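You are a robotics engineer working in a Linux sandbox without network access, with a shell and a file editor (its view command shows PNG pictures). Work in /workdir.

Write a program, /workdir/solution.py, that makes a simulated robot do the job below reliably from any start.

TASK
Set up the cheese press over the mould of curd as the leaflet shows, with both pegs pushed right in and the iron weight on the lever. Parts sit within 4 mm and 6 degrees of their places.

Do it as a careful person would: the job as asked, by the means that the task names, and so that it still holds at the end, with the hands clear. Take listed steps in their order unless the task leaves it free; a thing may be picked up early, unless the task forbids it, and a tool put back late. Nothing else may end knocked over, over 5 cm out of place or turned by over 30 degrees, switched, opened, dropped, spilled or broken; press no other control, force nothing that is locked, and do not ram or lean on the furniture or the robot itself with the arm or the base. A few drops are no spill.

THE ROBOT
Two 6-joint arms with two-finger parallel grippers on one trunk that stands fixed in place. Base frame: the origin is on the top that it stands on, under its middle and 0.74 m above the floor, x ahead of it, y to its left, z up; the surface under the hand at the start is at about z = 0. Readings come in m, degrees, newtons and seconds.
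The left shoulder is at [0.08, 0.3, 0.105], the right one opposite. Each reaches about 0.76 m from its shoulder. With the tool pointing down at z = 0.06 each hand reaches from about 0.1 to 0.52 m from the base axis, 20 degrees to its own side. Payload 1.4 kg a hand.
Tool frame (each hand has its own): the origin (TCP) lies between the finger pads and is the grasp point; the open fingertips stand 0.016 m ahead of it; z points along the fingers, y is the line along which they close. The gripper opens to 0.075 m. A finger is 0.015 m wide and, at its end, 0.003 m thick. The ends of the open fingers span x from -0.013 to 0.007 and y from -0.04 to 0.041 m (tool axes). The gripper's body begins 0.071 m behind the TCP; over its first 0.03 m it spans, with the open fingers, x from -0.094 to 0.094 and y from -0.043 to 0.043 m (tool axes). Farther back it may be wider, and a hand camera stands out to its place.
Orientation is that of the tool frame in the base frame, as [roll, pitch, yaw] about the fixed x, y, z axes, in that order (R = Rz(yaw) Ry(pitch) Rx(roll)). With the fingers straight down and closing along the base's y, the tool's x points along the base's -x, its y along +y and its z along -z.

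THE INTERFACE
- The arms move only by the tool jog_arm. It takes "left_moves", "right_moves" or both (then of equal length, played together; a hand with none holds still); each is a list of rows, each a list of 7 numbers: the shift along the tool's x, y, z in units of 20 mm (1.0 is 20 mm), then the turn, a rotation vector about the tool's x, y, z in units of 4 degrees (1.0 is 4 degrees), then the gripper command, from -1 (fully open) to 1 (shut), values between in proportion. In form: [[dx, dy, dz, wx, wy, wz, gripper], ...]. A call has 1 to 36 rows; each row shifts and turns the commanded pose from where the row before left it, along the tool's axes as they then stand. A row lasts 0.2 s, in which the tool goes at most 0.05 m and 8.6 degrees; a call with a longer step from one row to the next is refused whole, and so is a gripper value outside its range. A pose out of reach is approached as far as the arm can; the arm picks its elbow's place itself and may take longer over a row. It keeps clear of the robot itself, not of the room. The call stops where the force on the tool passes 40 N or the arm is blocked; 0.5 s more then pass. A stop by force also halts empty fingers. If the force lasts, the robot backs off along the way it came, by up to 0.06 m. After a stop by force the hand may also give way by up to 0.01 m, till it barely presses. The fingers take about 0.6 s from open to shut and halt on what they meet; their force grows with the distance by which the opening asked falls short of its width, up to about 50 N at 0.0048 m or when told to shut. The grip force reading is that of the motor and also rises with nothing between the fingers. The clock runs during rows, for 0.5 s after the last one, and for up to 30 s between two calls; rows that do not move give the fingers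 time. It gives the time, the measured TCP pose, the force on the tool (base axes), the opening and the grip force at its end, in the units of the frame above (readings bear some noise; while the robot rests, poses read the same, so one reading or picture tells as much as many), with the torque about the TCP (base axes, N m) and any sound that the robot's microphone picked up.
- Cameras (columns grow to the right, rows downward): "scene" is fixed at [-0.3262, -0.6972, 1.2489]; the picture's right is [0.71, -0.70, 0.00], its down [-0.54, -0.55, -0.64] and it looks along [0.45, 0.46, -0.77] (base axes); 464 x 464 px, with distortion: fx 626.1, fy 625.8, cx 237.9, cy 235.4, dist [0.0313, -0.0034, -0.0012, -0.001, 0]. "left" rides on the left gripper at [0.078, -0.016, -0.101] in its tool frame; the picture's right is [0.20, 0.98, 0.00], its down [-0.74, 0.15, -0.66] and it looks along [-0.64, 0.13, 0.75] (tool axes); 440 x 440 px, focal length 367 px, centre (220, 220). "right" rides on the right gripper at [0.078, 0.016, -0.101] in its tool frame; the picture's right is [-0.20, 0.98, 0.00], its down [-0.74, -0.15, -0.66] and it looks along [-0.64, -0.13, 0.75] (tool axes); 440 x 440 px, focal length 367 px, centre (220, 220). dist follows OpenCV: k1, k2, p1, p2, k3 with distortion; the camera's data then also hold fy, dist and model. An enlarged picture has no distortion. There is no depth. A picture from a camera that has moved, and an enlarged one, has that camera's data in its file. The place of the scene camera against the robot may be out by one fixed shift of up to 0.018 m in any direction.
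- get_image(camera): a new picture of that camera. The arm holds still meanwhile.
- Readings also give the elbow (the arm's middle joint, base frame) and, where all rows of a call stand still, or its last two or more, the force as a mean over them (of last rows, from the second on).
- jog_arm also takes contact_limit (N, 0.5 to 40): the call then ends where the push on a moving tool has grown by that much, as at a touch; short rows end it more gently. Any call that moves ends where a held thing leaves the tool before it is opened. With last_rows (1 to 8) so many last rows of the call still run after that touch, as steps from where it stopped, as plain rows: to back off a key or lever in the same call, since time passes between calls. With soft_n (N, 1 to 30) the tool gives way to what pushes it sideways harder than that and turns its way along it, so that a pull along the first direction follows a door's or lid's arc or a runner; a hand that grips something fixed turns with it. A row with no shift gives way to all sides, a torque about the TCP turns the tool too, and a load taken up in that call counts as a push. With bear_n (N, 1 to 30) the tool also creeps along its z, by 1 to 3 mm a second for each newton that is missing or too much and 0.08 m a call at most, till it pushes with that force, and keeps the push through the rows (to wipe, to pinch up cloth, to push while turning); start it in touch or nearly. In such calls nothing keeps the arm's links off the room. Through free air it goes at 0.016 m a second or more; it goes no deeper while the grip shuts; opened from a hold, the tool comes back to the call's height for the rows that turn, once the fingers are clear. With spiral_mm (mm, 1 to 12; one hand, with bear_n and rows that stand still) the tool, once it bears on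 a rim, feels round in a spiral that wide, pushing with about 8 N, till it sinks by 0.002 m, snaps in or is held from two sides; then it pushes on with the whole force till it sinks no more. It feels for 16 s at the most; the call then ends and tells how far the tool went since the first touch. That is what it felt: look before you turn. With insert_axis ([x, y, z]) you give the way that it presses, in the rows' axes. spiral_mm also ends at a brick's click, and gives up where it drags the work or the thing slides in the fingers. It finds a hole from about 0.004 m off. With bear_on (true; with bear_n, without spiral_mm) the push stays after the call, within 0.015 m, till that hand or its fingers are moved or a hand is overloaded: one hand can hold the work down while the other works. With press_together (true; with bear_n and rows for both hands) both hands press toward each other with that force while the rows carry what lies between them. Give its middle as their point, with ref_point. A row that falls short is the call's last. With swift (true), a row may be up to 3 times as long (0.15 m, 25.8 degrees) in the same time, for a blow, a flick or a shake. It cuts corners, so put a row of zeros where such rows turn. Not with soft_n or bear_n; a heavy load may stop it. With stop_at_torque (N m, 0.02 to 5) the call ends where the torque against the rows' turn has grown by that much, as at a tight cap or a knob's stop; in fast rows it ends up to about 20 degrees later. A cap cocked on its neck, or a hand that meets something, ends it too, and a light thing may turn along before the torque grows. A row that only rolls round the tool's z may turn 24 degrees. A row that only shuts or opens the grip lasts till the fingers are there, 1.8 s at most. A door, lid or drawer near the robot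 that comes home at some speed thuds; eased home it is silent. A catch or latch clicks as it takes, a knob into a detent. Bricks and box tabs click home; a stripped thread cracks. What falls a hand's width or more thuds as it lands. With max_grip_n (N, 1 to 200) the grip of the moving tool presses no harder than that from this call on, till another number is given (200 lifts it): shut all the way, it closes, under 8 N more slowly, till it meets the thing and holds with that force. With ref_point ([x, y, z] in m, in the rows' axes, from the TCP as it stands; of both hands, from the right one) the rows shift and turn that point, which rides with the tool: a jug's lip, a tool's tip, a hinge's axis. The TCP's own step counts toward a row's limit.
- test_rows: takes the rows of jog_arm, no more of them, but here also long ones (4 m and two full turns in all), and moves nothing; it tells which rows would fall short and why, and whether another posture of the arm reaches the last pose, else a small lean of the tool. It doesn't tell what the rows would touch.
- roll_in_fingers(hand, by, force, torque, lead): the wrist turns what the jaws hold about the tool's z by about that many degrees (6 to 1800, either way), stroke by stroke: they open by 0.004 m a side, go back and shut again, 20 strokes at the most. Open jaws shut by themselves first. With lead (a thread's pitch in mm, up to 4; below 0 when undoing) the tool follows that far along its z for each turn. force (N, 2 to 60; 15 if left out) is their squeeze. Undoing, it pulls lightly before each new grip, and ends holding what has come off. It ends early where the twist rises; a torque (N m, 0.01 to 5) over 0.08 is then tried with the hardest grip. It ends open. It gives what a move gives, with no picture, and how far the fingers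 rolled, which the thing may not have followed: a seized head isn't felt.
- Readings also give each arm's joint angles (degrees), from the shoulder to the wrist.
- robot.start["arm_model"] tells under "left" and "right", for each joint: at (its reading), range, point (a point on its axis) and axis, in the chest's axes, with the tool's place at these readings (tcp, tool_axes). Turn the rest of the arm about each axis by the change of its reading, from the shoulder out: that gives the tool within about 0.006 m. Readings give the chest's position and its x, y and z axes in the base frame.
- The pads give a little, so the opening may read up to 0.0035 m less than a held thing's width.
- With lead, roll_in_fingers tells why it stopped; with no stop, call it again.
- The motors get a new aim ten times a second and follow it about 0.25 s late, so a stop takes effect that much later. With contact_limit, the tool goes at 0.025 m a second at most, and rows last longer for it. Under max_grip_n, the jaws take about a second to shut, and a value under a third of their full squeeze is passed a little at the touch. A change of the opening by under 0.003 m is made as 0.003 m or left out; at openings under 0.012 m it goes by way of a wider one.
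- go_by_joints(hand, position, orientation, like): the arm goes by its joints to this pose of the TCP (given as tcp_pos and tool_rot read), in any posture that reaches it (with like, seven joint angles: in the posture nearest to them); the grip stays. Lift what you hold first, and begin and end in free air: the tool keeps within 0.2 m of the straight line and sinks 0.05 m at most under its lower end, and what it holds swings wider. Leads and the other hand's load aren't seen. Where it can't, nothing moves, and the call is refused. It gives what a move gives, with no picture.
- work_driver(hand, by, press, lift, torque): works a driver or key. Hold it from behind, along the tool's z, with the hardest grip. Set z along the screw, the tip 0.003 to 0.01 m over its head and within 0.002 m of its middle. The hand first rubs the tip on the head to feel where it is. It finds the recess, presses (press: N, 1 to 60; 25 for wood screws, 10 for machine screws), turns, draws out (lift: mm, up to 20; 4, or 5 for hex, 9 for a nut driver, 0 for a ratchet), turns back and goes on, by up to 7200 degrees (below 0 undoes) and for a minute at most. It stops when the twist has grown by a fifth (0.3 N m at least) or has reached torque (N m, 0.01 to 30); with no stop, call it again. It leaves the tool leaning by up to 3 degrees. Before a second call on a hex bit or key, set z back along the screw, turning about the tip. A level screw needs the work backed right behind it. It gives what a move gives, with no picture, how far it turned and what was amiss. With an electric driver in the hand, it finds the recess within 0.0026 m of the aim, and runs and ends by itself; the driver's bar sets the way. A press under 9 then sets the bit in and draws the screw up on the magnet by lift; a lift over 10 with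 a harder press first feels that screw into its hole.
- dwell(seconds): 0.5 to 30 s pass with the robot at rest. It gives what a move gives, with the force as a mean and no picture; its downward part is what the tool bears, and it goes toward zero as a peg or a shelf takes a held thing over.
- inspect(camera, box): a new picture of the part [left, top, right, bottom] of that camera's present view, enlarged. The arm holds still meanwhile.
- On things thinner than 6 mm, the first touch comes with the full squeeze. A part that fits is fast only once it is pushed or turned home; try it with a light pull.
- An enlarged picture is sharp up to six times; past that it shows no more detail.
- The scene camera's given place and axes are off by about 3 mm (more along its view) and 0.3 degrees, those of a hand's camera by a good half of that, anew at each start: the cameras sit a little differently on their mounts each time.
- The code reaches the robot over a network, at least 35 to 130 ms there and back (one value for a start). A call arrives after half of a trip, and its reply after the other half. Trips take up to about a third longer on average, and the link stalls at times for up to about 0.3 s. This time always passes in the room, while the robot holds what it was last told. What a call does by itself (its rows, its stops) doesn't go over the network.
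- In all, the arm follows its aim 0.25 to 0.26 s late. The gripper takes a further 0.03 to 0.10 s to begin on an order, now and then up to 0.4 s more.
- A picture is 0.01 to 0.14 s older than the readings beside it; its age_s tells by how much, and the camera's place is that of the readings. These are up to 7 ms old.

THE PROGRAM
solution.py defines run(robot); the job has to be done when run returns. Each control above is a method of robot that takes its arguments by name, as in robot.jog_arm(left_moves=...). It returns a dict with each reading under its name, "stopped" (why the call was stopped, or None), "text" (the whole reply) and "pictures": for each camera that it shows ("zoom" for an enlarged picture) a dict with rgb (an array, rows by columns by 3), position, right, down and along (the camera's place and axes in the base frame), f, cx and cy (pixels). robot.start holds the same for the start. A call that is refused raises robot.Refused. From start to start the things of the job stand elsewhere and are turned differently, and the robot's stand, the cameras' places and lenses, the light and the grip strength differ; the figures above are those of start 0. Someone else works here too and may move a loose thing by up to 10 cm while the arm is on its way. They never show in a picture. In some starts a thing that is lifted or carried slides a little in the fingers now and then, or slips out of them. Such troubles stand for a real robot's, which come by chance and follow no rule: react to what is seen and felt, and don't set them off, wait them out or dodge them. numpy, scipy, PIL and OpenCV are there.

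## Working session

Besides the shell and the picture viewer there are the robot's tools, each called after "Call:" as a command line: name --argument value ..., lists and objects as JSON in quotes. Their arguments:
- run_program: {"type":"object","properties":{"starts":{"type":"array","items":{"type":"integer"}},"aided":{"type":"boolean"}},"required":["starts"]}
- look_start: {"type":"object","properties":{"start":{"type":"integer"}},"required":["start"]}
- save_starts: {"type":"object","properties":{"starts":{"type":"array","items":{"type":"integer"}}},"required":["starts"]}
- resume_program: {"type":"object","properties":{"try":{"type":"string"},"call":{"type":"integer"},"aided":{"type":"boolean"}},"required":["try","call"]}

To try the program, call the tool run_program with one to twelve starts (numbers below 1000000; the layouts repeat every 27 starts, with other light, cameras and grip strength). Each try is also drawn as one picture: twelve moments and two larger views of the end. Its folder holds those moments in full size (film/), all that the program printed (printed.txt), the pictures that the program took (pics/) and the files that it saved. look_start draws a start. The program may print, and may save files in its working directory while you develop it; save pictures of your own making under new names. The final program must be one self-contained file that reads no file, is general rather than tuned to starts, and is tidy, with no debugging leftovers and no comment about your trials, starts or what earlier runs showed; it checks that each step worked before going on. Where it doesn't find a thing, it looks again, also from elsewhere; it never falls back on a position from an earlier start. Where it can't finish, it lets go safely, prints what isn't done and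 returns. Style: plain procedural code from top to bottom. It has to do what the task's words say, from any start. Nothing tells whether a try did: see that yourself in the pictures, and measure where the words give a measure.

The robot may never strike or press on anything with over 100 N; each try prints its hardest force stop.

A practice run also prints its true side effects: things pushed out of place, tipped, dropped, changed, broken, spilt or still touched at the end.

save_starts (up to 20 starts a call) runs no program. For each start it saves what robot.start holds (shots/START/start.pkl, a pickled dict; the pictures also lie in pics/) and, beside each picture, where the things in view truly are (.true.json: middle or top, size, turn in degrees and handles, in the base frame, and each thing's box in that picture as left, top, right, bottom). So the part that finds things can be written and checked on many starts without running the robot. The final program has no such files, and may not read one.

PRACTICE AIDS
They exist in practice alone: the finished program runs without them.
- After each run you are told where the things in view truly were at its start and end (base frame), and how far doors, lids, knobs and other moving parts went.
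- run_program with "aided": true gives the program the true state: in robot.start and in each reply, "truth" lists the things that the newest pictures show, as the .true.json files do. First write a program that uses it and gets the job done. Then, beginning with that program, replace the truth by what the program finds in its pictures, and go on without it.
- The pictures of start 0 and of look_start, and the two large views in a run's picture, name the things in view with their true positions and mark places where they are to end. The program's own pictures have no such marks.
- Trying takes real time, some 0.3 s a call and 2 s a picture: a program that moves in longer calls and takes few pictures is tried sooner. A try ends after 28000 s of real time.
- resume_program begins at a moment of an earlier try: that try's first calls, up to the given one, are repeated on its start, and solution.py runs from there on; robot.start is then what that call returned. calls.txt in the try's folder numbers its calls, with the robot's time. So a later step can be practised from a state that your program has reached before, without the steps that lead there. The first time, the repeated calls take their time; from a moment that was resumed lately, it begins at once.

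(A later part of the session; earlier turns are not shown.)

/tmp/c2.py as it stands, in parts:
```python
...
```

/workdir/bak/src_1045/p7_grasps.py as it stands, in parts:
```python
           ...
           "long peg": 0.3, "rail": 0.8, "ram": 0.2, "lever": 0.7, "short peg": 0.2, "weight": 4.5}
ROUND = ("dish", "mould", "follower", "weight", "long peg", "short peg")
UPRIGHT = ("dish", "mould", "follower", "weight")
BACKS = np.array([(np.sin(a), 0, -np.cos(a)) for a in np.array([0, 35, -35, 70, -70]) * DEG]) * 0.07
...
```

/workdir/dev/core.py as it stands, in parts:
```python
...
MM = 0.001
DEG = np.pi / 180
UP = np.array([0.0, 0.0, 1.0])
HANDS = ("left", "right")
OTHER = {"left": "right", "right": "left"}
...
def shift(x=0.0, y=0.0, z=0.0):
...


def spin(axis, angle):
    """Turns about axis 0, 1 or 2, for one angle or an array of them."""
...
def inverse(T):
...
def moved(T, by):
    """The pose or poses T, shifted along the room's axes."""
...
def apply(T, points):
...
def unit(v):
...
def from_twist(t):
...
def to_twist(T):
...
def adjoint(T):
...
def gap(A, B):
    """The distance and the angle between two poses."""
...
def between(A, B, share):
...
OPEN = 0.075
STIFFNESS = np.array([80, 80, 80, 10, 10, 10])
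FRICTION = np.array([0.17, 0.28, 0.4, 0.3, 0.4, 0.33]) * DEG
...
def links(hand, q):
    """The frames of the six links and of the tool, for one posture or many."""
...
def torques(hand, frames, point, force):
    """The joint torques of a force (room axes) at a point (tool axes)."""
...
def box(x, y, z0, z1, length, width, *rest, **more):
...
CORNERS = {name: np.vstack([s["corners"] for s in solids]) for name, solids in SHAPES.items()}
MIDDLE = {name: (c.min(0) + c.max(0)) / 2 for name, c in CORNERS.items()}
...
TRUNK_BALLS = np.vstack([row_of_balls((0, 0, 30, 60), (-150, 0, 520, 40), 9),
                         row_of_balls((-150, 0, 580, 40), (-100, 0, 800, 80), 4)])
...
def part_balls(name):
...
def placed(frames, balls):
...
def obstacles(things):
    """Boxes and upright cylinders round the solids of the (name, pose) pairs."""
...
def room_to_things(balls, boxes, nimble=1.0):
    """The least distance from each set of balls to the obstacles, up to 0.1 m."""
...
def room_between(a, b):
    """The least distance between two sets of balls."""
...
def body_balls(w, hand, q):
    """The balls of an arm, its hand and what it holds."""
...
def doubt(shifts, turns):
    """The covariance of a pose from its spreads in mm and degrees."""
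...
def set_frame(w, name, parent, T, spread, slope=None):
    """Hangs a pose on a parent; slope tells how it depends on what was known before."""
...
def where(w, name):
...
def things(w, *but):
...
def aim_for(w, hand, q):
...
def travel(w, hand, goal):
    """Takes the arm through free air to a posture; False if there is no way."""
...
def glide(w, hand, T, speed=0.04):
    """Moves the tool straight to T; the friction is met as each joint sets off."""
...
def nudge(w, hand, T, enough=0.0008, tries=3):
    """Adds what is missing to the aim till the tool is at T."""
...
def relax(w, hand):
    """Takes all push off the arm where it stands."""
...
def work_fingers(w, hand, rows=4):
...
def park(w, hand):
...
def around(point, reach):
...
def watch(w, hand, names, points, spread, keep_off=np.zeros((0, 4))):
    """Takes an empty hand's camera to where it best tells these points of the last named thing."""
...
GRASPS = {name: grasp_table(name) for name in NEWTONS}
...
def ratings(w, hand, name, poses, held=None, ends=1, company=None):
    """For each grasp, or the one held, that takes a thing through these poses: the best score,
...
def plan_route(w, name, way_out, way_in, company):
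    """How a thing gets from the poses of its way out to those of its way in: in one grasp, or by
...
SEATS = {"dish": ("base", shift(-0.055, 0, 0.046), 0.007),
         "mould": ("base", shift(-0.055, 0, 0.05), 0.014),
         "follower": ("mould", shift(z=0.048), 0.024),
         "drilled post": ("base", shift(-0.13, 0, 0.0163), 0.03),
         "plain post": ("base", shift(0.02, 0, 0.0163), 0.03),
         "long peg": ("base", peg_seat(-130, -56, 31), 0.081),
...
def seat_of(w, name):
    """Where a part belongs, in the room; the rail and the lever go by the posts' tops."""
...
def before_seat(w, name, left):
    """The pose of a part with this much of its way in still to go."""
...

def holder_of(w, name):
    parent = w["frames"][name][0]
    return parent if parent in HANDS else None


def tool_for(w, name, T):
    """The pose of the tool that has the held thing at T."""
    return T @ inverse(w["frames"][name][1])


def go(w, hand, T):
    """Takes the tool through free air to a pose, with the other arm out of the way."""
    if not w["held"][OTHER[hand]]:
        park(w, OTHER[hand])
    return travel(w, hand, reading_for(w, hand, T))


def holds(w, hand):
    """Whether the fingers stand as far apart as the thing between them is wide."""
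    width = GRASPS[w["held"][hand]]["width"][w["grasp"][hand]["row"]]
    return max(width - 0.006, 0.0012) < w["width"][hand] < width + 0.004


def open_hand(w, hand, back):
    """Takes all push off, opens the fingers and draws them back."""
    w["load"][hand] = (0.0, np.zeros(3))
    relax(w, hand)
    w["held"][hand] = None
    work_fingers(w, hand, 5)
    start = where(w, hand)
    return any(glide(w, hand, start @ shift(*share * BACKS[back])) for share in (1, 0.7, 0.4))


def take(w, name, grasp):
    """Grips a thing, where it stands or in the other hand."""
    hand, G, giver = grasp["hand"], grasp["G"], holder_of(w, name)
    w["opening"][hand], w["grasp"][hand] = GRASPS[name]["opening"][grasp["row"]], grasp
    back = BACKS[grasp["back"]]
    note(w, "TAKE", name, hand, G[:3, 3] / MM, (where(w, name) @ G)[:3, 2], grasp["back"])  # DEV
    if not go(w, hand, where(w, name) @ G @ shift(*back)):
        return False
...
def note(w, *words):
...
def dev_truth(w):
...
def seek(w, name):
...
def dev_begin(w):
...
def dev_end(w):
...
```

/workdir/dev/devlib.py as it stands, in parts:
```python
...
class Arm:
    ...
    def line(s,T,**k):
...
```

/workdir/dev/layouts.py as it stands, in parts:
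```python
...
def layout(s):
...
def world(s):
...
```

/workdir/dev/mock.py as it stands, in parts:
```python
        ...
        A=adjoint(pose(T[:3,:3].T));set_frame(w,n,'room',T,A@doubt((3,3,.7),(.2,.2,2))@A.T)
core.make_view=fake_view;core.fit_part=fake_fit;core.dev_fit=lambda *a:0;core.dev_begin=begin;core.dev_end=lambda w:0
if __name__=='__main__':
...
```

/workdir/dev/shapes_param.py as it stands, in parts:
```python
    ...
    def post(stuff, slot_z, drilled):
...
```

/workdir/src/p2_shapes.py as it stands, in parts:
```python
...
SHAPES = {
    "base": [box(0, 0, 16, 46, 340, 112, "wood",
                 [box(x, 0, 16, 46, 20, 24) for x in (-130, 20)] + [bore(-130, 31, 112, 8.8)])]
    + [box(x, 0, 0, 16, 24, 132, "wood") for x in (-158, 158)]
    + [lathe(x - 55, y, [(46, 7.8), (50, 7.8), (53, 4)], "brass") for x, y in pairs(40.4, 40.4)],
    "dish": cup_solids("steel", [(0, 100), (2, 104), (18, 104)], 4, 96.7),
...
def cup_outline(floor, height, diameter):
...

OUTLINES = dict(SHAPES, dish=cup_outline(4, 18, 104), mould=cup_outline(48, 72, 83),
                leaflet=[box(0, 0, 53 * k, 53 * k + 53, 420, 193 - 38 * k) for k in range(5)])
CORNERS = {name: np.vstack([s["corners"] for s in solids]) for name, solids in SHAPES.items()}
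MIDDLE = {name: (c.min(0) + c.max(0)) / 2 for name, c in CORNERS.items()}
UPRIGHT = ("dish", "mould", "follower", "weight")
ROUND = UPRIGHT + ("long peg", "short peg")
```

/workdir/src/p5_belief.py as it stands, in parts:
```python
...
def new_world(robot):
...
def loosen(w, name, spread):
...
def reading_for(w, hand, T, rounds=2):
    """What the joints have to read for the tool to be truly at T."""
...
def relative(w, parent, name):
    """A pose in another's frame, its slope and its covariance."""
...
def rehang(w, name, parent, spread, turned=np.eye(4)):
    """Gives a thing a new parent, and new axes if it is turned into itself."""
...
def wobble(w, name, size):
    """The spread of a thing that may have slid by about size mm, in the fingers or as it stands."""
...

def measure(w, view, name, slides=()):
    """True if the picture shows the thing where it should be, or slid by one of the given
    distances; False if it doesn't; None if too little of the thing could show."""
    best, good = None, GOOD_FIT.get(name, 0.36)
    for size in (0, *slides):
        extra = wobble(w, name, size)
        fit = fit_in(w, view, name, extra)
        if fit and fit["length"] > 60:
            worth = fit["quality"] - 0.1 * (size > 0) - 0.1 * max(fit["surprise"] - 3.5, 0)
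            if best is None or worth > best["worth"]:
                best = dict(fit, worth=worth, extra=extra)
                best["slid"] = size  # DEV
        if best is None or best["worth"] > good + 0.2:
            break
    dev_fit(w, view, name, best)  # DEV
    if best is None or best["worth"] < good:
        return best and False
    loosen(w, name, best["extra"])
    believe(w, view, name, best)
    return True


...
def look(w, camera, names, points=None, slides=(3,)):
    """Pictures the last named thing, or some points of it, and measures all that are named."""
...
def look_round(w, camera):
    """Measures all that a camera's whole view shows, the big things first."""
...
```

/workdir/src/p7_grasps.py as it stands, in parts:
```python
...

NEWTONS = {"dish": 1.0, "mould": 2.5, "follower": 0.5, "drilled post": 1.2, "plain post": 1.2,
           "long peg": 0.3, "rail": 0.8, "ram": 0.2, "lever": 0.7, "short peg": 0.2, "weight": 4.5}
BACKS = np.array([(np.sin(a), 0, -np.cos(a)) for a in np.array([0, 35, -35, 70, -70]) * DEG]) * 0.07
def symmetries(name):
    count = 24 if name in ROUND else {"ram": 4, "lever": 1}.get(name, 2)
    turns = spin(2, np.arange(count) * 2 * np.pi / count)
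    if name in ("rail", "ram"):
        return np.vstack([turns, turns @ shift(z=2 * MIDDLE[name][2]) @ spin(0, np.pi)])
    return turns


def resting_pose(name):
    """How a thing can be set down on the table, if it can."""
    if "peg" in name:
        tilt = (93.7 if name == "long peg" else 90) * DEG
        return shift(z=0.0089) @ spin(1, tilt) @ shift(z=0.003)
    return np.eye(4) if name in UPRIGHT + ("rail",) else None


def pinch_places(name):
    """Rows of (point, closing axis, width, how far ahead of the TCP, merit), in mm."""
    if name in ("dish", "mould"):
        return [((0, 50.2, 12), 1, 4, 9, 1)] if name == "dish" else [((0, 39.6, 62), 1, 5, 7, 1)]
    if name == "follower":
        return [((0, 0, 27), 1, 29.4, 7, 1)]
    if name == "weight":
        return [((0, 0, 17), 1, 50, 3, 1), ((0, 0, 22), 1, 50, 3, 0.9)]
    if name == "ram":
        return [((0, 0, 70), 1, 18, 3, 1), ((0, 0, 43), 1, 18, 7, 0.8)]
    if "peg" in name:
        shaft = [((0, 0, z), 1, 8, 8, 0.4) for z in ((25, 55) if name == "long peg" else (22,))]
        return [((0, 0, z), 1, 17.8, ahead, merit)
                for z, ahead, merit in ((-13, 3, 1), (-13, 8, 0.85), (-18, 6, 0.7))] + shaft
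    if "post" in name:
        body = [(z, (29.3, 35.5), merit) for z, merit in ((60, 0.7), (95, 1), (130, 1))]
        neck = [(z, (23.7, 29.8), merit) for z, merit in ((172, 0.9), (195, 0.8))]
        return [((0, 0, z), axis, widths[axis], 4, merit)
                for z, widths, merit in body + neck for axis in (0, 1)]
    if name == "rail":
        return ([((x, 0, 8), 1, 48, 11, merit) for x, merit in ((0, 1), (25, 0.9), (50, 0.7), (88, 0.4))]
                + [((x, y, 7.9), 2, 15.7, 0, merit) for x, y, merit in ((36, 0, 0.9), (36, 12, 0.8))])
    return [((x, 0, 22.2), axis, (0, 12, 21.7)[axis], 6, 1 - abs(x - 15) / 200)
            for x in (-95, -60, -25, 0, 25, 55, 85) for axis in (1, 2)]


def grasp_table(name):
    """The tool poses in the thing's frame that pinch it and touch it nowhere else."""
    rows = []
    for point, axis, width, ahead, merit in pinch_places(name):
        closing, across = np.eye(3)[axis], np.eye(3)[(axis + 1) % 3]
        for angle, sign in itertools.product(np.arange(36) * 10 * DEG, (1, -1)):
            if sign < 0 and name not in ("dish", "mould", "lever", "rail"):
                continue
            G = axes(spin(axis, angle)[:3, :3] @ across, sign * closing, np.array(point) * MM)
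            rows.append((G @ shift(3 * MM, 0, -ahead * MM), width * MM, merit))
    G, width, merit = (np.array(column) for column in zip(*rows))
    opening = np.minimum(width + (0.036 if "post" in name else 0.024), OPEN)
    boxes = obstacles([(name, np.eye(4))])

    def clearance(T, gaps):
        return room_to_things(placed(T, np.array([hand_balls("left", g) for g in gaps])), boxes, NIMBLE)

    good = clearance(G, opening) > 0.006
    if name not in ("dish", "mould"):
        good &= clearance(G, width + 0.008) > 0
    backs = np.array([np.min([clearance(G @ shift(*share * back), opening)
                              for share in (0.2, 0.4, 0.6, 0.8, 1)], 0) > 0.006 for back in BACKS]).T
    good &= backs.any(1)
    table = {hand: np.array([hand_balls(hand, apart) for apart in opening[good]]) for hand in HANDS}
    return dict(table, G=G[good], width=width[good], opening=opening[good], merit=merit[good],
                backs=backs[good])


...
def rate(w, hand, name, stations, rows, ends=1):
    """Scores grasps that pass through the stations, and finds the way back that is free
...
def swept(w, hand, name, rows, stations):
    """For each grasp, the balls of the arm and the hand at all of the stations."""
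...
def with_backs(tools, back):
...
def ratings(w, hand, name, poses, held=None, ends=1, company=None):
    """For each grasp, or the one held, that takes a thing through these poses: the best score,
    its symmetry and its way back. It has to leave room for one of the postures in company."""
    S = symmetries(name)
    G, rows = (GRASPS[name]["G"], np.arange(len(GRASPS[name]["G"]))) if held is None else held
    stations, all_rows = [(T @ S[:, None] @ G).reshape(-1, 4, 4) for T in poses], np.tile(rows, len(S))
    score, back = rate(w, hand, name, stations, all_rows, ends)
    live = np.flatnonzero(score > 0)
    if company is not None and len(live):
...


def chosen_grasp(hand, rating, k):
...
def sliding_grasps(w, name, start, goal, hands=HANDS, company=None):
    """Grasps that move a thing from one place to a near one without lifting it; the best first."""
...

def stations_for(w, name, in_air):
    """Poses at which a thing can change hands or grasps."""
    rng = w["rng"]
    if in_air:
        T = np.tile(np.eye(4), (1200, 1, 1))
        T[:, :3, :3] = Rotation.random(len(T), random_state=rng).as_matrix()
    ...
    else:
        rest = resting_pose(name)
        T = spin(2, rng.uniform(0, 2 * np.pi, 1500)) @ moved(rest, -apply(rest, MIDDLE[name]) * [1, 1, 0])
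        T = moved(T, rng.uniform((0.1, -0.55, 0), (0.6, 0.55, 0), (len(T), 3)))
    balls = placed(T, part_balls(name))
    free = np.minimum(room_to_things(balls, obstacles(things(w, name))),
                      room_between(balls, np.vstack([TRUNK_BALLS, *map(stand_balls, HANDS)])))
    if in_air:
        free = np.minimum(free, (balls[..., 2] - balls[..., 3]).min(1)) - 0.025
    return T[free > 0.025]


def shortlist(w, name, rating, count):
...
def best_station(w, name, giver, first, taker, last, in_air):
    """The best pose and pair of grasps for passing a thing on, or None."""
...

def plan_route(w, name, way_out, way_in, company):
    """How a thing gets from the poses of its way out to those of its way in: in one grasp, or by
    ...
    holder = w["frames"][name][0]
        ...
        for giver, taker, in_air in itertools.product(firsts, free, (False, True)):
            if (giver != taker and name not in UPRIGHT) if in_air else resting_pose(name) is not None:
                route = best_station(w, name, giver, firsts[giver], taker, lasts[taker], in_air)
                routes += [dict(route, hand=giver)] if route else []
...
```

```bash
cd /workdir; export OMP_NUM_THREADS=1 OPENBLAS_NUM_THREADS=1; python3 tools/build.py
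cat > /tmp/d4.py <<'E'
import sys;sys.path.insert(0,'/workdir/dev')
from layouts import *
rng=np.random.default_rng(0)
for s in map(int,sys.argv[1:]):
  for late in (0,1):
    w=world(s);B=where(w,'base');t=time.time()
    gone=list(SEATS)[:5]
    T=moved(spin(2,rng.uniform(-np.pi,np.pi,30000)),rng.uniform((.1,-.6,0),(.6,.65,0),(30000,3)))
    rim=np.array([(x,y,20,10) for x in np.linspace(-160,160,15) for y in np.linspace(-56,56,6)])*MM
    balls=placed(T,rim);boxes=obstacles(things(w,'base',*(gone if late else [])))
    free=np.concatenate([np.minimum(room_to_things(b,boxes),room_between(b,np.vstack([TRUNK_BALLS,*map(stand_balls,HANDS)]))) for b in np.array_split(balls,30)])
    T=T[(free>.012)&(balls[...,0].max(1)<.7)];n=len(T);res=[]
    for X in [B]+list(T[:90]):
        set_frame(w,'base','room',X,doubt(1,.3))
        for k in gone: set_frame(w,k,'room',seat_of(w,k),doubt(1,.3))
        v=[(ratings(w,h,'long peg',[before_seat(w,'long peg',a) for a in (0,.046,.093)])['score']*GRASPS['long peg']['merit']).max() for h in HANDS]
        res.append((max(v),X))
    res=[res[0]]+sorted(res[1:],key=lambda r:-min(r[0],.7)+.3*np.linalg.norm((CORNERS['base'][:4]@(r[1]-B)[:3,:3].T+(r[1]-B)[:3,3]),axis=1).mean())
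    print(s,'late' if late else 'early',n,'good',sum(r[0]>.5 for r in res[1:]),' '.join('%.1f(%.0f,%.0f,%.0f)'%(v,*X[:2,3]*1000,np.degrees(np.arctan2(X[1,0],X[0,0]))) for v,X in res[:5]),'%.0fs'%(time.time()-t),flush=True)
E
(python3 /tmp/d4.py 0 1 3 4 6 7 9 10 > /tmp/o1.txt 2>&1 &  python3 /tmp/d4.py 11 12 13 16 21 22 24 > /tmp/o2.txt 2>&1; wait); cat /tmp/o1.txt /tmp/o2.txt
```

```text
0 early 1684 good 26 0.5(175,5,93) 0.8(150,-4,103) 0.7(277,-60,170) 0.8(258,-50,178) 0.8(264,-83,175) 15s
0 late 4545 good 27 0.5(175,5,93) 0.8(259,83,20) 0.8(287,35,-162) 0.8(328,250,26) 0.8(291,229,-134) 15s
1 early 3266 good 33 -0.3(365,253,-84) 0.8(248,187,-149) 0.8(239,158,-149) 0.6(245,261,-114) 0.8(185,157,37) 16s
1 late 5734 good 28 -0.3(365,253,-84) 0.8(366,324,-105) 0.8(246,437,-81) 0.8(278,130,-146) 0.7(227,445,-66) 13s
3 early 1504 good 15 -0.3(264,42,-54) 0.8(269,-35,13) 0.8(254,-11,18) 0.8(264,-31,21) 0.8(282,49,-137) 14s
3 late 3275 good 21 -0.3(264,42,-54) 0.8(272,-21,-146) 0.8(250,66,-151) 0.8(338,234,-123) 0.8(256,210,45) 14s
4 early 1984 good 27 0.1(326,-107,-92) 0.8(339,517,-2) 0.7(314,540,-2) 0.8(364,562,-5) 0.8(365,593,-53) 13s
4 late 3927 good 27 0.1(326,-107,-92) 0.6(290,-17,-97) 0.8(241,504,-87) 0.5(252,-29,-97) 0.8(203,522,-47) 13s
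6 early 3874 good 25 -0.3(222,-138,-97) 0.8(303,-103,-107) 0.7(329,-176,-104) 0.8(355,432,-78) 0.8(413,466,-136) 14s
6 late 4963 good 28 -0.3(222,-138,-97) 0.8(300,-90,-112) 0.8(301,-110,-123) 0.7(310,-154,-65) 0.7(289,-31,40) 14s
7 early 2865 good 24 -0.3(244,-109,-6) 0.8(293,-78,-178) 0.8(369,428,-79) 0.7(507,-574,-166) 0.8(313,506,-67) 13s
7 late 4794 good 24 -0.3(244,-109,-6) 0.8(211,131,30) 0.8(267,167,37) 0.8(273,-96,-163) 0.8(325,241,-1) 15s
9 early 4118 good 30 -0.3(247,-208,-94) 0.8(227,-148,160) 0.8(270,441,-119) 0.8(420,435,-24) 0.8(271,489,-148) 16s
9 late 7551 good 40 -0.3(247,-208,-94) 0.8(324,33,-166) 0.7(183,-23,48) 0.8(364,227,-132) 0.8(321,267,-110) 16s
10 early 4477 good 36 -0.3(313,-81,-69) 0.8(324,-65,-100) 0.8(242,-24,179) 0.8(274,-86,178) 0.8(391,451,-7) 16s
10 late 6459 good 39 -0.3(313,-81,-69) 0.8(361,108,-126) 0.8(240,78,-169) 0.8(361,208,-24) 0.8(234,47,49) 16s
11 early 3759 good 26 -0.3(282,-163,123) 0.8(258,-50,178) 0.7(370,419,-17) 0.6(274,-103,-124) 0.8(292,510,-118) 16s
11 late 6536 good 32 -0.3(282,-163,123) 0.8(287,35,-162) 0.8(210,119,-151) 0.7(222,-48,47) 0.8(236,96,41) 16s
12 early 3907 good 29 -0.3(371,140,-84) 0.8(159,610,-102) 0.7(186,592,34) 0.8(417,-441,177) 0.8(454,-470,-63) 15s
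12 late 5971 good 28 -0.3(371,140,-84) 0.8(278,130,-146) 0.8(366,324,-105) 0.8(246,437,-81) 0.7(227,445,-66) 14s
13 early 4668 good 26 -0.3(378,238,-90) 0.8(240,556,-88) 0.8(445,-386,-36) 0.8(560,-459,-108) 0.8(540,-459,-54) 14s
13 late 5906 good 32 -0.3(378,238,-90) 0.8(233,573,-101) 0.8(236,593,-114) 0.8(134,605,-101) 0.6(483,598,-98) 14s
16 early 3806 good 20 -0.3(360,149,-94) 0.8(179,614,-48) 0.8(252,-397,-135) 0.7(517,-400,-24) 0.8(455,-468,-111) 13s
16 late 6269 good 29 -0.3(360,149,-94) 0.7(371,314,-95) 0.8(292,466,-68) 0.8(217,450,-75) 0.8(318,555,-70) 13s
21 early 2356 good 27 0.1(317,-71,87) 0.8(271,31,14) 0.8(276,-72,-41) 0.8(276,-28,-144) 0.8(325,37,-75) 15s
21 late 4919 good 27 0.1(317,-71,87) 0.8(253,103,14) 0.8(186,169,60) 0.8(315,179,-11) 0.8(259,126,-159) 15s
22 early 5236 good 35 0.2(304,287,-91) 0.8(262,263,-122) 0.8(313,506,-67) 0.8(306,574,-77) 0.8(340,613,-112) 14s
22 late 7319 good 26 0.2(304,287,-91) 0.8(269,402,-104) 0.8(268,464,-84) 0.8(281,474,-117) 0.8(347,492,-101) 14s
24 early 4406 good 30 -0.3(303,-195,59) 0.8(227,-148,160) 0.8(260,-118,163) 0.8(292,-96,-119) 0.8(388,395,-100) 15s
24 late 5619 good 37 -0.3(303,-195,59) 0.7(183,-23,48) 0.7(262,-141,164) 0.6(235,-39,55) 0.6(198,-12,68) 16s
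```

```bash
cd /workdir; export OMP_NUM_THREADS=1 OPENBLAS_NUM_THREADS=1; python3 - <<'E'
s=open('src/p2_shapes.py').read()
s=s.replace('''OUTLINES = dict(SHAPES, dish=''','''BASE_OUTLINE = ([box(-81.5, 0, 16, 46, 177, 112), box(101.5, 0, 16, 46, 137, 112)]
                + [box(20, y, 16, 46, 26, 42) for y in (-35, 35)] + SHAPES["base"][1:])
OUTLINES = dict(SHAPES, base=BASE_OUTLINE, dish=''')
s=s.replace('''cup_outline(4, 18, 104), mould=cup_outline(48, 72, 83),
''','''cup_outline(4, 18, 104),
                mould=cup_outline(48, 72, 83),
''')
s=s.replace('''UPRIGHT = ("dish", "mould", "follower", "weight")
ROUND = UPRIGHT + ("long peg", "short peg")''','''ROUND = ("dish", "mould", "follower", "weight", "long peg", "short peg")
UPRIGHT = ("dish", "mould", "follower", "weight", "base")''')
open('src/p2_shapes.py','w').write(s)
s=open('src/p7_grasps.py').read()
s=s.replace('''NEWTONS = {"dish": 1.0, "mould": 2.5, "follower": 0.5, "drilled post": 1.2, "plain post": 1.2,
           "long peg": 0.3, "rail": 0.8, "ram": 0.2, "lever": 0.7, "short peg": 0.2, "weight": 4.5}''','''NEWTONS = {"base": 8.5, "dish": 1.0, "mould": 2.5, "follower": 0.5, "drilled post": 1.2,
           "plain post": 1.2, "long peg": 0.1, "rail": 0.8, "ram": 0.2, "lever": 0.7,
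           "short peg": 0.1, "weight": 4.5}''')
s=s.replace('''{"ram": 4, "lever": 1}''','''{"ram": 4, "lever": 1, "base": 1}''')
s=s.replace('''    return np.eye(4) if name in UPRIGHT + ("rail",) else None''','''    if "post" in name or name == "ram":
        return shift(z=CORNERS[name][:, 0].max()) @ spin(1, np.pi / 2)
    return spin(1, 2.3 * DEG) @ shift(z=-0.0055) if name == "lever" else np.eye(4)''')
s=s.replace('"""How a thing can be set down on the table, if it can."""','"""How a thing lies when it is set down on the table."""')
s=s.replace('''    if name == "follower":
        return [((0, 0, 27)''','''    if name == "base":
        return [((20, y, 46), 1, 44, 4, 1) for y in (-34, 34)]
    if name == "follower":
        return [((0, 0, 27)''')
s=s.replace('''("dish", "mould", "lever", "rail"):''','''("base", "dish", "mould", "lever", "rail"):''')
s=s.replace('''            if (giver != taker and name not in UPRIGHT) if in_air else resting_pose(name) is not None:
''','''            if not in_air or (giver != taker and name not in UPRIGHT):
''')
open('src/p7_grasps.py','w').write(s)
E
python3 tools/build.py; python3 - <<'E'
import sys;sys.path.insert(0,'/workdir/dev')
from layouts import *
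t=GRASPS['base'];print(t['G'][:,:3,2],t['G'][:,:3,3]*1000,t['backs'])
for n in NEWTONS: print(n,apply(resting_pose(n),CORNERS[n])[:,2].min()*1000)
E
```

```text
[[ 0.5  0.  -0.9]
 [ 0.3  0.  -0.9]
 [ 0.2  0.  -1. ]
 [ 0.2  0.  -1. ]
 [ 0.   0.  -1. ]
 [ 0.   0.  -1. ]
 [-0.2  0.  -1. ]
 [-0.2  0.  -1. ]
 [-0.3  0.  -0.9]
 [-0.5  0.  -0.9]
 [ 0.5  0.  -0.9]
 [ 0.3  0.  -0.9]
 [ 0.2  0.  -1. ]
 [ 0.2  0.  -1. ]
 [ 0.   0.  -1. ]
 [ 0.   0.  -1. ]
 [-0.2  0.  -1. ]
 [-0.2  0.  -1. ]
 [-0.3  0.  -0.9]
 [-0.5  0.  -0.9]] [[ 15.4 -34.   48. ]
 [ 15.8 -34.   48.7]
 [ 16.4 -34.   49.4]
 [ 22.3 -34.   50.5]
 [ 17.  -34.   50. ]
 [ 23.  -34.   50. ]
 [ 17.7 -34.   50.5]
 [ 23.6 -34.   49.4]
 [ 24.2 -34.   48.7]
 [ 24.6 -34.   48. ]
 [ 15.4  34.   48. ]
 [ 15.8  34.   48.7]
 [ 16.4  34.   49.4]
 [ 22.3  34.   50.5]
 [ 17.   34.   50. ]
 [ 23.   34.   50. ]
 [ 17.7  34.   50.5]
 [ 23.6  34.   49.4]
 [ 24.2  34.   48.7]
 [ 24.6  34.   48. ]] [[ True False  True False False]
 [ True False  True False False]
 [ True False  True False False]
 [ True  True  True False False]
 [ True False  True False False]
 [ True False  True False False]
 [ True  True  True False False]
 [ True False  True False False]
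 [ True False  True False False]
 [ True False  True False False]
 [ True False  True False False]
 [ True False  True False False]
 [ True False  True False False]
 [ True  True  True False False]
 [ True False  True False False]
 [ True False  True False False]
 [ True  True  True False False]
 [ True False  True False False]
 [ True False  True False False]
 [ True False  True False False]]
base 0.0
dish 0.0
mould 0.0
follower 0.0
drilled post 1.734723475976807e-15
plain post 1.734723475976807e-15
long peg -0.06760400078739508
rail 0.0
ram 0.0
lever -0.4973375774415785
short peg -0.08633495316385034
weight 0.0
```

```bash
cd /workdir; export OMP_NUM_THREADS=1 OPENBLAS_NUM_THREADS=1; python3 - <<'E'
s=open('src/p7_grasps.py').read()
s=s.replace("for share in (0.2, 0.4, 0.6, 0.8, 1)], 0)","for share in (0.08, 0.2, 0.4, 0.6, 0.8, 1)], 0)")
s=s.replace('''def stations_for(w, name, in_air):
    """Poses at which a thing can change hands or grasps."""''','''def stations_for(w, name, in_air, count=1500):
    """Free poses for a thing: in the air between the arms, or on the table."""''')
s=s.replace("(1200, 1, 1)","(count, 1, 1)").replace("2 * np.pi, 1500)","2 * np.pi, count)")
s=s.replace('''    balls = placed(T, part_balls(name))
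    free = np.minimum(room_to_things(balls, obstacles(things(w, name))),
                      room_between(balls, np.vstack([TRUNK_BALLS, *map(stand_balls, HANDS)])))
    if in_air:
        free = np.minimum(free, (balls[..., 2] - balls[..., 3]).min(1)) - 0.025
    return T[free > 0.025]
''','''    boxes, robot = obstacles(things(w, name)), np.vstack([TRUNK_BALLS, *map(stand_balls, HANDS)])
    free = []
    for some in np.array_split(T, count // 200):
        balls = placed(some, part_balls(name))
        floor = (balls[..., 2] - balls[..., 3]).min(1) if in_air else np.ones(len(some))
        free += [np.minimum.reduce([room_to_things(balls, boxes), room_between(balls, robot) + 0.01, floor])]
    return T[np.concatenate(free) > (0.05 if in_air else 0.018)]
''')
a=s.index('def plan_route')
s=s[:a]+'''def holder_of(w, name):
    parent = w["frames"][name][0]
    return parent if parent in HANDS else None


def first_grasps(w, name, way_out):
    """For each hand that could carry a thing: the rating of the grasps that pick it up."""
    holder = holder_of(w, name)
    if holder:
        return {holder: {"score": np.ones(1), "G": inverse(w["frames"][name][1])[None],
                         "row": np.array([w["grasp"][holder]["row"]])}}
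    return {hand: ratings(w, hand, name, way_out) for hand in HANDS if not w["held"][hand]}


def plan_route(w, name, way_out, way_in, company):
    """How a thing gets from the poses of its way out to those of its way in: in one grasp, or by
    way of a station. None if it can't."""
    holder, firsts = holder_of(w, name), first_grasps(w, name, way_out)
    lasts = {hand: ratings(w, hand, name, way_in, company=company[hand])
             for hand in HANDS if w["held"][hand] in (None, name)}
    routes = []
    for hand, first in firsts.items():
        last = ratings(w, hand, name, way_in, first, company=company[hand]) if holder else lasts[hand]
        scores = np.maximum([first["score"], last["score"]], 0)
        value = (0.8 * scores.min(0) + 0.2 * scores.prod(0)) * GRASPS[name]["merit"][last["row"]]
        k = (value * w["rng"].uniform(0.97, 1, len(value))).argmax()
        routes.append({"value": value[k] * (4 if holder else 2), "hand": hand, "first": k,
                       "station": None, "turn": last["turn"][k], "back": last["back"][k]})
    if max(route["value"] for route in routes) < 0.6:
        for giver, taker, in_air in itertools.product(firsts, lasts, (False, True)):
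            if not in_air or (giver != taker and name not in UPRIGHT):
                route = best_station(w, name, giver, firsts[giver], taker, lasts[taker], in_air)
                routes += [dict(route, hand=giver)] if route else []
    route = max(routes, key=lambda route: route["value"])
    if route["value"] <= 0:
        return None
    if not holder:
        route["pick"] = chosen_grasp(route["hand"], firsts[route["hand"]], route["first"])
    return route


def routes_to_table(w, name, way_out, count=1500):
    """Routes that take a thing to a free place on the table in one grasp; the best first."""
    stations, routes = stations_for(w, name, False, count)[:400], {}
    for hand, first in first_grasps(w, name, way_out).items():
        for k, worth in zip(*shortlist(w, name, first, 12)):
            pick = chosen_grasp(hand, first, k) if "turn" in first else None
            tools = stations @ (pick["G"] if pick else first["G"][k])
            score, back = rate(w, hand, name, [tools, moved(tools, 0.04 * UP)], first["row"][[k] * len(tools)])
            value = 0.8 * np.minimum(score, worth) + 0.2 * score * worth
            for n in np.flatnonzero(score > 0):
                if value[n] > routes.get(n, {"value": 0})["value"]:
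                    routes[n] = {"value": value[n], "pick": pick, "station": stations[n],
                                 "in air": False, "back": back[n]}
    return sorted(routes.values(), key=lambda route: -route["value"])
'''
s=s.replace('''    G, rows = (GRASPS[name]["G"], np.arange(len(GRASPS[name]["G"]))) if held is None else held
''','''    G, rows = (held["G"], held["row"]) if held else (GRASPS[name]["G"], np.arange(len(GRASPS[name]["G"])))
''')
open('src/p7_grasps.py','w').write(s)
E
cat > src/p8_plans.py <<'E'
# ---------------------------------------------------------------- the leaflet's places, and plans

def peg_seat(x, y, z):
    return shift(x * MM, y * MM, z * MM) @ spin(0, -np.pi / 2)


# In the leaflet's order: what each part sits on, its seat in that one's frame, how far it
# goes in, and the most newtons that it is pushed with.
SEATS = {"dish": ("base", shift(-0.055, 0, 0.046), 0.007, 5),
         "mould": ("base", shift(-0.055, 0, 0.05), 0.014, 5),
         "follower": ("mould", shift(z=0.048), 0.024, 5),
         "drilled post": ("base", shift(-0.13, 0, 0.0163), 0.03, 6),
         "plain post": ("base", shift(0.02, 0, 0.0163), 0.03, 6),
         "long peg": ("base", peg_seat(-130, -56, 31), 0.081, 5),
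         "rail": ("base", shift(-0.055, 0, 0.1647), 0.09, 5),
         "ram": ("rail", shift(z=-0.0287), 0.0444, 5),
         "lever": ("drilled post", shift(0.1322, 0, 0.1935), 0.033, 4),
         "short peg": ("drilled post", peg_seat(0, -14.9, 215.6), 0.039, 3),
         "weight": ("lever", shift(0.139, 0, 0.036), 0.027, 4)}
POSTS = ("drilled post", "plain post")
HALF_WAY = 0.05

# For each part: the points of it that go in first, what they meet, and how much to picture.
LEADS = {"dish": [((0, 0, 0), "base", 0.07)],
         "mould": [((0, 0, 0.01), "dish", 0.06)],
         "follower": [((0, 0, 0), "mould", 0.05)],
         "drilled post": [((0, 0, 0), "base", 0.04)],
         "plain post": [((0, 0, 0), "base", 0.04)],
         "long peg": [((0, 0, 0.075), "base", 0.04)],
         "rail": [((-0.075, 0, 0), "drilled post", 0.04), ((0.075, 0, 0), "plain post", 0.04)],
         "ram": [((0, 0, 0), "rail", 0.035)],
         "lever": [((-0.132, 0, 0.011), "drilled post", 0.04), ((0.018, 0, 0.011), "plain post", 0.04)],
         "short peg": [((0, 0, 0.03), "drilled post", 0.035)],
         "weight": [((0, 0, 0.005), "lever", 0.045)]}


def way_in(name):
    return UP if "peg" in name else -UP


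def seat_of(w, name):
    """Where a part belongs, in the room; the rail and the lever go by the posts' tops."""
    anchor, T = SEATS[name][:2]
    if name not in ("rail", "lever"):
        return where(w, anchor) @ T
    base = where(w, "base")
    a, b = (apply(inverse(base) @ where(w, post), (0, 0, 0.216)) for post in POSTS)
    heading = spin(2, np.arctan2(b[1] - a[1], b[0] - a[0]))
    if name == "rail":
        return base @ shift(*(a + b)[:2] / 2, T[2, 3]) @ heading
    return base @ shift(*a) @ heading @ shift(0.1322, 0, -0.0225)


def before_seat(w, name, left):
    """The pose of a part with this much of its way in still to go."""
    return seat_of(w, name) @ shift(*-way_in(name) * left)


def off_line(w, name):
    """How far a part is from its seat along its way in, and how far beside that way."""
    points = np.array([point for point, _, _ in LEADS[name]])
    miss = apply(inverse(seat_of(w, name)) @ where(w, name), points) - points
    along = miss @ way_in(name)
    return -along.mean(), np.linalg.norm(miss - np.outer(along, way_in(name)), axis=1).max()


def is_entered(w, name):
    left, aside = off_line(w, name)
    return -0.01 < left < SEATS[name][2] and aside < 0.007


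def is_home(w, name):
    """Whether a part lies in its seat. Till it is pinned, the lever hangs down at its tail."""
    off = inverse(seat_of(w, name)) @ where(w, name)
    far = np.linalg.norm(apply(off, MIDDLE[name]) - MIDDLE[name])
    loose = name == "lever" and "short peg" not in w["done"]
    return (not holder_of(w, name) and far < (0.007 if loose else 0.002 if "peg" in name else 0.0032)
            and off[2, 2] > np.cos((7 if loose else 4) * DEG))


def freeing(w, name):
    """The shift that frees a thing from where it lies."""
    T = where(w, name)
    if name in SEATS and is_entered(w, name):
        return before_seat(w, name, SEATS[name][2] + 0.012)[:3, 3] - T[:3, 3]
    if "peg" in name:
        tip = apply(inverse(where(w, "peg block")) @ T, (0, 0, SEATS[name][2]))
        if (abs(tip - MIDDLE["peg block"]) < (0.05, 0.046, 0.018)).all():
            return -T[:3, 2] * (tip[1] + 0.053)
    return UP * (0.042 if name == "ram" else 0.03)


def way_out_of(w, name, drawn=0):
    by = freeing(w, name)
    return [moved(where(w, name), a) for a in np.linspace(drawn * unit(by), by, 3)]


def way_into(w, name, left=0):
    return [before_seat(w, name, a) for a in np.linspace(left, SEATS[name][2] + 0.012, 3)]


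def levelling_grasps(w, hand, company=None):
    return sliding_grasps(w, "lever", where(w, "lever"), seat_of(w, "lever"), [hand], company)


def company_for(w, hand, name):
    """The postures in which the other hand could hold the lever level for the short peg."""
    if name != "short peg":
        return None
    helper = OTHER[hand]
    grasps = levelling_grasps(w, helper)
    if not grasps:
        return []
    G, rows, back, value = (np.array([grasp[key] for grasp in grasps]) for key in ("G", "row", "back", "value"))
    return list(zip(value, swept(w, helper, "lever", rows, with_backs(where(w, "lever") @ G, back))))


def plan_slide(w, name, start, goal):
    """The first grasp for sliding a peg to a goal in one go or two, and how far it slides."""
    middle = between(start, goal, 0.5)
    whole, = sliding_grasps(w, name, start, goal)[:1] or [{"value": 0}]
    if whole["value"] < 0.6:
        first, second = ((sliding_grasps(w, name, a, b) + [{"value": 0}])[0]
                         for a, b in ((start, middle), (middle, goal)))
        value = 0.7 * min(first["value"], second["value"])
        if value > whole["value"]:
            return dict(first, value=value, share=0.5)
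    return dict(whole, share=1)


def plan_step(w, name):
    """The best route of a part to its seat. The long peg may be gripped anew half way out or in."""
    company = {hand: company_for(w, hand, name) for hand in HANDS}
    outs, ins = [(0, {"value": 9})], [(0, {"value": 9})]
    if name == "long peg":
        ins.append((HALF_WAY, plan_slide(w, name, before_seat(w, name, HALF_WAY), seat_of(w, name))))
        drawn = np.linalg.norm(freeing(w, name)) - 0.039
        if not holder_of(w, name) and drawn > 0.01:
            outs.append((drawn, plan_slide(w, name, where(w, name), way_out_of(w, name, drawn)[0])))
    routes = []
    for (drawn, draw), (left, finish) in itertools.product(outs, ins):
        if min(draw["value"], finish["value"]) > 0 and all(route["value"] < 1 for route in routes):
            route = plan_route(w, name, way_out_of(w, name, drawn), way_into(w, name, left), company)
            if route:
                value = min(route["value"], 2 * draw["value"], 2 * finish["value"])
                routes.append(dict(route, value=value * 0.8 ** np.count_nonzero([drawn, left]),
                                   drawn=drawn, draw=draw, left=left))
    return max(routes, key=lambda route: route["value"], default=None)


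def hardness(score):
    return 1 / (np.maximum(score, 0) + 0.04)


def step_hardness(w, name, site, firsts):
    """About how hard a step would be with the base at this site."""
    w = dict(w, frames=dict(w["frames"], base=("room", site)))
    for earlier in list(SEATS)[:list(SEATS).index(name)]:
        w["frames"][earlier] = ("room", seat_of(w, earlier))
    costs = []
    for hand in HANDS:
        last = ratings(w, hand, name, way_into(w, name), company=company_for(w, hand, name))
        ending = hardness(last["score"] * GRASPS[name]["merit"])
        costs.append((hardness(firsts[hand]["score"]) + ending).min())
        costs.append(min(hardness(first["score"]).min() for first in firsts.values()) + ending.min()
                     + (3 if "peg" in name else 1.5))
    return min(costs)


def better_sites(w):
    """Routes for the base to sites where the arms can build the press with more ease."""
    here = {"station": where(w, "base"), "cost": 0}
    routes = routes_to_table(w, "base", way_out_of(w, "base"), 6000)
    for route in routes:
        far, turn = gap(here["station"], route["station"])
        route["cost"] = 2 + hardness(route["value"]) + 4 * far + 0.3 * turn
    routes.sort(key=lambda route: route["cost"])
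    for name, count in (("long peg", 110), ("lever", 45), ("weight", 34), ("rail", 26), ("short peg", 20),
                        ("plain post", 10), ("drilled post", 8), ("ram", 6), ("mould", 4), ("dish", 4)):
        firsts = first_grasps(w, name, way_out_of(w, name, HALF_WAY if name == "long peg" else 0))
        routes = routes[:count]
        for route in [here] + routes:
            cost = step_hardness(w, name, route["station"], firsts)
            route["cost"] += cost
            route.setdefault("costs", []).append(cost)  # DEV
        routes.sort(key=lambda route: route["cost"])
    for route in [here] + routes[:2]:  # DEV
        note(w, "SITE", route["station"][:2, 3] / MM, round(to_twist(route["station"])[5] / DEG), route["cost"], np.array(route["costs"]))  # DEV
    return [route for route in routes if route["cost"] < here["cost"]]
E
cat > src/p9_job.py <<'E'
# ---------------------------------------------------------------- handling things

def tool_for(w, name, T):
    """The pose of the tool that has the held thing at T."""
    return T @ inverse(w["frames"][name][1])


def go(w, hand, T):
    """Takes the tool through free air to a pose, with the other arm out of the way."""
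    if not w["held"][OTHER[hand]]:
        park(w, OTHER[hand])
    goal = reading_for(w, hand, T)
    if travel(w, hand, goal):
        return True
    w["shunned"][hand] += (goal,)
    return False


def holds(w, hand):
    """Whether the fingers stand as far apart as the thing between them is wide."""
    width = GRASPS[w["held"][hand]]["width"][w["grasp"][hand]["row"]]
    return max(width - 0.006, 0.0012) < w["width"][hand] < width + 0.004


def open_hand(w, hand):
    """Takes all push off, opens the fingers and draws them back."""
    w["load"][hand] = (0.0, np.zeros(3))
    relax(w, hand)
    w["held"][hand] = None
    work_fingers(w, hand, 5)
    start, back = where(w, hand), BACKS[w["grasp"][hand]["back"]]
    return any(glide(w, hand, start @ shift(*share * back)) for share in (1, 0.7, 0.4))


def let_go(w, name, parent):
    """Leaves a held thing where it is, and checks that it stays."""
    hand = holder_of(w, name)
    rehang(w, name, parent, doubt(1, 1))
    open_hand(w, hand)
    names = [name] if parent == "room" else [parent, name]
    return any([look(w, camera, names, slides=(4, 12)) for camera in (hand, OTHER[hand], "scene")]) or seek(w, name)


def take(w, name, grasp):
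    """Grips a thing, where it stands or in the other hand."""
    hand, G, giver = grasp["hand"], grasp["G"], holder_of(w, name)
    w["opening"][hand], w["grasp"][hand] = GRASPS[name]["opening"][grasp["row"]], grasp
    back = BACKS[grasp["back"]]
    note(w, "TAKE", name, hand, G[:3, 3] / MM, (where(w, name) @ G)[:3, 2], grasp["back"])  # DEV
    if not go(w, hand, where(w, name) @ G @ shift(*back)):
        return False
    look_round(w, hand)
    if look(w, hand, [name], slides=(4,)) is False and look(w, "scene", [name], slides=(4,)) is not True:
        return seek(w, name) and False
    for share in (0.45, 0):
        T = where(w, name) @ G @ shift(*share * back)
        if not glide(w, hand, T):
            return False
        nudge(w, hand, T, 0.002 if share else 0.001)
        if share:
            look(w, hand, [name], around(G[:3, 3], 0.06))
    note(w, "at grasp", to_twist(inverse(where(w, name) @ G) @ where(w, hand)) / np.repeat([MM, DEG], 3))  # DEV
    w["held"][hand] = name
    work_fingers(w, hand, 6)
    note(w, "closed", w["width"][hand] / MM, w["reply"][hand + "_grip_force"])  # DEV
    if not holds(w, hand):
        open_hand(w, hand)
        loosen(w, name, wobble(w, name, 4))
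        return False
    off = to_twist(relative(w, hand, name)[0] @ G) * [1, 0, 1, 0, 1, 0]
    T = from_twist(off) @ inverse(G)
    about = adjoint(inverse(T))
    set_frame(w, name, hand, T, about @ doubt((1.5, 1.5, 1.5), (1.5, 2, 1.5)) @ about.T)
    w["load"][hand] = (NEWTONS[name], apply(T, MIDDLE[name]))
    if giver:
        open_hand(w, giver)
    relax(w, hand)
    return True


def pick_up(w, name, grasp, by):
    """Grips a thing and frees it along a straight line."""
    if not take(w, name, grasp):
        return False
    hand, start = grasp["hand"], where(w, name)
    for share in (min(0.008 / np.linalg.norm(by), 1), 1):
        T = tool_for(w, name, moved(start, share * by))
        glide(w, hand, T, 0.025)
        nudge(w, hand, T, 0.002)
        note(w, "lift", to_twist(inverse(T) @ where(w, hand)) / np.repeat([MM, DEG], 3), push_on(w, hand), w["width"][hand] / MM)  # DEV
    for camera in (hand, "scene"):
        look(w, camera, [name], slides=(3, 10))
    return holds(w, hand)


def set_down(w, name, route):
    """Stands a held thing on the table."""
    hand, station = holder_of(w, name), route["station"]
    w["grasp"][hand]["back"] = route["back"]
    note(w, "SET DOWN", name, hand, station[:3, 3] / MM)  # DEV
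    if not any(go(w, hand, tool_for(w, name, moved(station, height * UP))) for height in (0.04, 0.025)):
        return False
    loosen(w, name, wobble(w, name, 0.7))
    look_round(w, hand)
    look(w, "scene", [name])
    if not holds(w, hand):
        return False
    for height in (0.008, -0.002):
        glide(w, hand, tool_for(w, name, moved(station, height * UP)), 0.02)
        nudge(w, hand, tool_for(w, name, moved(station, height * UP)))
    open_hand(w, hand)
    stand_at(w, name, station, 3)
    return any([look(w, camera, [name], slides=(4, 12)) for camera in (hand, "scene")]) or seek(w, name)


def hand_over(w, name, route):
    """Gives a held thing to the other hand."""
    hand = holder_of(w, name)
    w["grasp"][hand]["back"] = route["back"]
    note(w, "HAND OVER", name, hand, route["station"][:3, 3] / MM)  # DEV
    if not go(w, hand, route["tool"]) or not holds(w, hand):
        return False
    nudge(w, hand, route["tool"], 0.003)
    loosen(w, name, wobble(w, name, 0.7))
    look(w, "scene", [name])
    return take(w, name, route["next"])


# ---------------------------------------------------------------- seating a part

def push_on(w, hand):
    """The force that the arm's springs put on the tool, beyond what it carries."""
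    q = w["q"][hand]
    arms = np.array([torques(hand, links(hand, q), (0, 0, 0), way) for way in np.eye(3)]).T
    band = FRICTION * STIFFNESS
    return np.linalg.lstsq(arms / band[:, None], (w["aim"][hand] - aim_for(w, hand, q)) / FRICTION, rcond=None)[0]


def lead_doubt(w, name, point, meets):
    """The spread of a leading point across its way in, against what it meets (room axes)."""
    T = where(w, name)
    across = T[:3, :3] @ (np.eye(3) - 0.7 * np.outer(way_in(name), way_in(name))) @ adjoint(shift(*-np.array(point)))[:3]
    return across @ relative(w, meets, name)[2] @ across.T


def look_at_leads(w, name, cameras):
    for camera, (point, meets, reach) in itertools.product(cameras, LEADS[name]):
        look(w, camera, [meets, name], around(point, reach))


def hover(w, name, left):
    """The tool pose that has the part this far before its seat."""
    return tool_for(w, name, before_seat(w, name, left))


def stroke_balls(w, name):
    """The room that the arm with this part needs to seat it and to draw back."""
    hand = holder_of(w, name)
    way = reading_for(w, hand, np.array([where(w, hand), hover(w, name, 0),
                                         hover(w, name, 0) @ shift(*BACKS[w["grasp"][hand]["back"]])]))
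    return body_balls(w, hand, way[~np.isnan(way).any(1)]).reshape(-1, 4)


def line_up(w, name, left):
    """Brings a held part to this distance before its seat, watched from as many sides as it takes."""
    hand = holder_of(w, name)
    helper = OTHER[hand]
    look_at_leads(w, name, (hand, "scene"))
    for attempt in range(5):
        glide(w, hand, hover(w, name, left + 0.006 * (attempt == 0)), 0.025)
        if attempt:
            nudge(w, hand, hover(w, name, left), 0.0006)
            look_at_leads(w, name, [helper, hand] if w["held"][helper] else [helper])
        doubts = [lead_doubt(w, name, point, meets) for point, meets, _ in LEADS[name]]
        k = np.argmax([np.trace(spread) for spread in doubts])
        sure = np.trace(doubts[k]) < 0.0006 ** 2
        note(w, "line up", name, np.array(off_line(w, name)) / MM, np.sqrt(np.trace(doubts[k])) / MM)  # DEV
        if (attempt == 0 or not sure) and attempt < 4 and not w["held"][helper]:
            point, meets, reach = LEADS[name][k]
            w["opening"][helper] = OPEN
            watch(w, helper, [meets, name], around(point, reach), doubts[k], stroke_balls(w, name))
            look_round(w, helper)
            look_at_leads(w, name, [helper])
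        elif off_line(w, name)[1] < 0.001 and abs(off_line(w, name)[0] - left) < 0.002:
            return True
    return off_line(w, name)[1] < 0.002


def drive(w, name, left):
    """Moves a held part in till that much of the way is left; False if that takes force."""
    hand = holder_of(w, name)
    way = seat_of(w, name)[:3, :3] @ way_in(name)
    step = 0.006
    for _ in range(40):
        now = off_line(w, name)[0]
        note(w, "drive", np.array(off_line(w, name)) / MM, round(push_on(w, hand) @ way, 1), push_on(w, hand), np.round(gap(where(w, name), seat_of(w, name))[1] / DEG, 1))  # DEV
        if now < left + 0.001:
            return True
        if (push_on(w, hand) @ way > SEATS[name][3]
                or not glide(w, hand, hover(w, name, max(now - step, left - 0.001)), 0.025)):
            break
        step = np.clip(1.5 * (now - off_line(w, name)[0]), 0.003, 0.005 if name == "short peg" else 0.015)
    return False


def hold_level(w, hand):
    """The free hand grips the lever and holds its hole before that of the post."""
    if not w["held"][hand]:
        company = [(1, stroke_balls(w, "short peg"))]
        if not any(take(w, "lever", grasp) for grasp in levelling_grasps(w, hand, company)[:3]):
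            return False
    hole = shift(-0.1322, 0, 0.0225)
    for _ in range(4):
        for camera in HANDS:
            look(w, camera, ["drilled post", "lever"], around(hole[:3, 3], 0.05))
        goal = seat_of(w, "lever") @ hole @ spin(1, -0.7 * DEG) @ inverse(hole)
        miss = apply(inverse(goal @ hole) @ where(w, "lever"), hole[:3, 3])
        note(w, "LEVEL", miss / MM, to_twist(inverse(goal) @ where(w, "lever"))[3:] / DEG, push_on(w, hand))  # DEV
        if np.hypot(miss[0], miss[2]) < 0.001:
            break
        glide(w, hand, tool_for(w, "lever", goal), 0.015)
        nudge(w, hand, tool_for(w, "lever", goal), 0.0005, 2)
    return np.hypot(miss[0], miss[2]) < 0.0025


def enter(w, name):
    """Lines a held part up and starts it into its seat, drawing back where it catches."""
    hand, depth = holder_of(w, name), SEATS[name][2]
    bite = 0.023 if name == "short peg" else min(depth, 0.009)
    for _ in range(3):
        loosen(w, name, wobble(w, name, 0.7))
        if not holds(w, hand) or not line_up(w, name, depth + 0.005):
            return False
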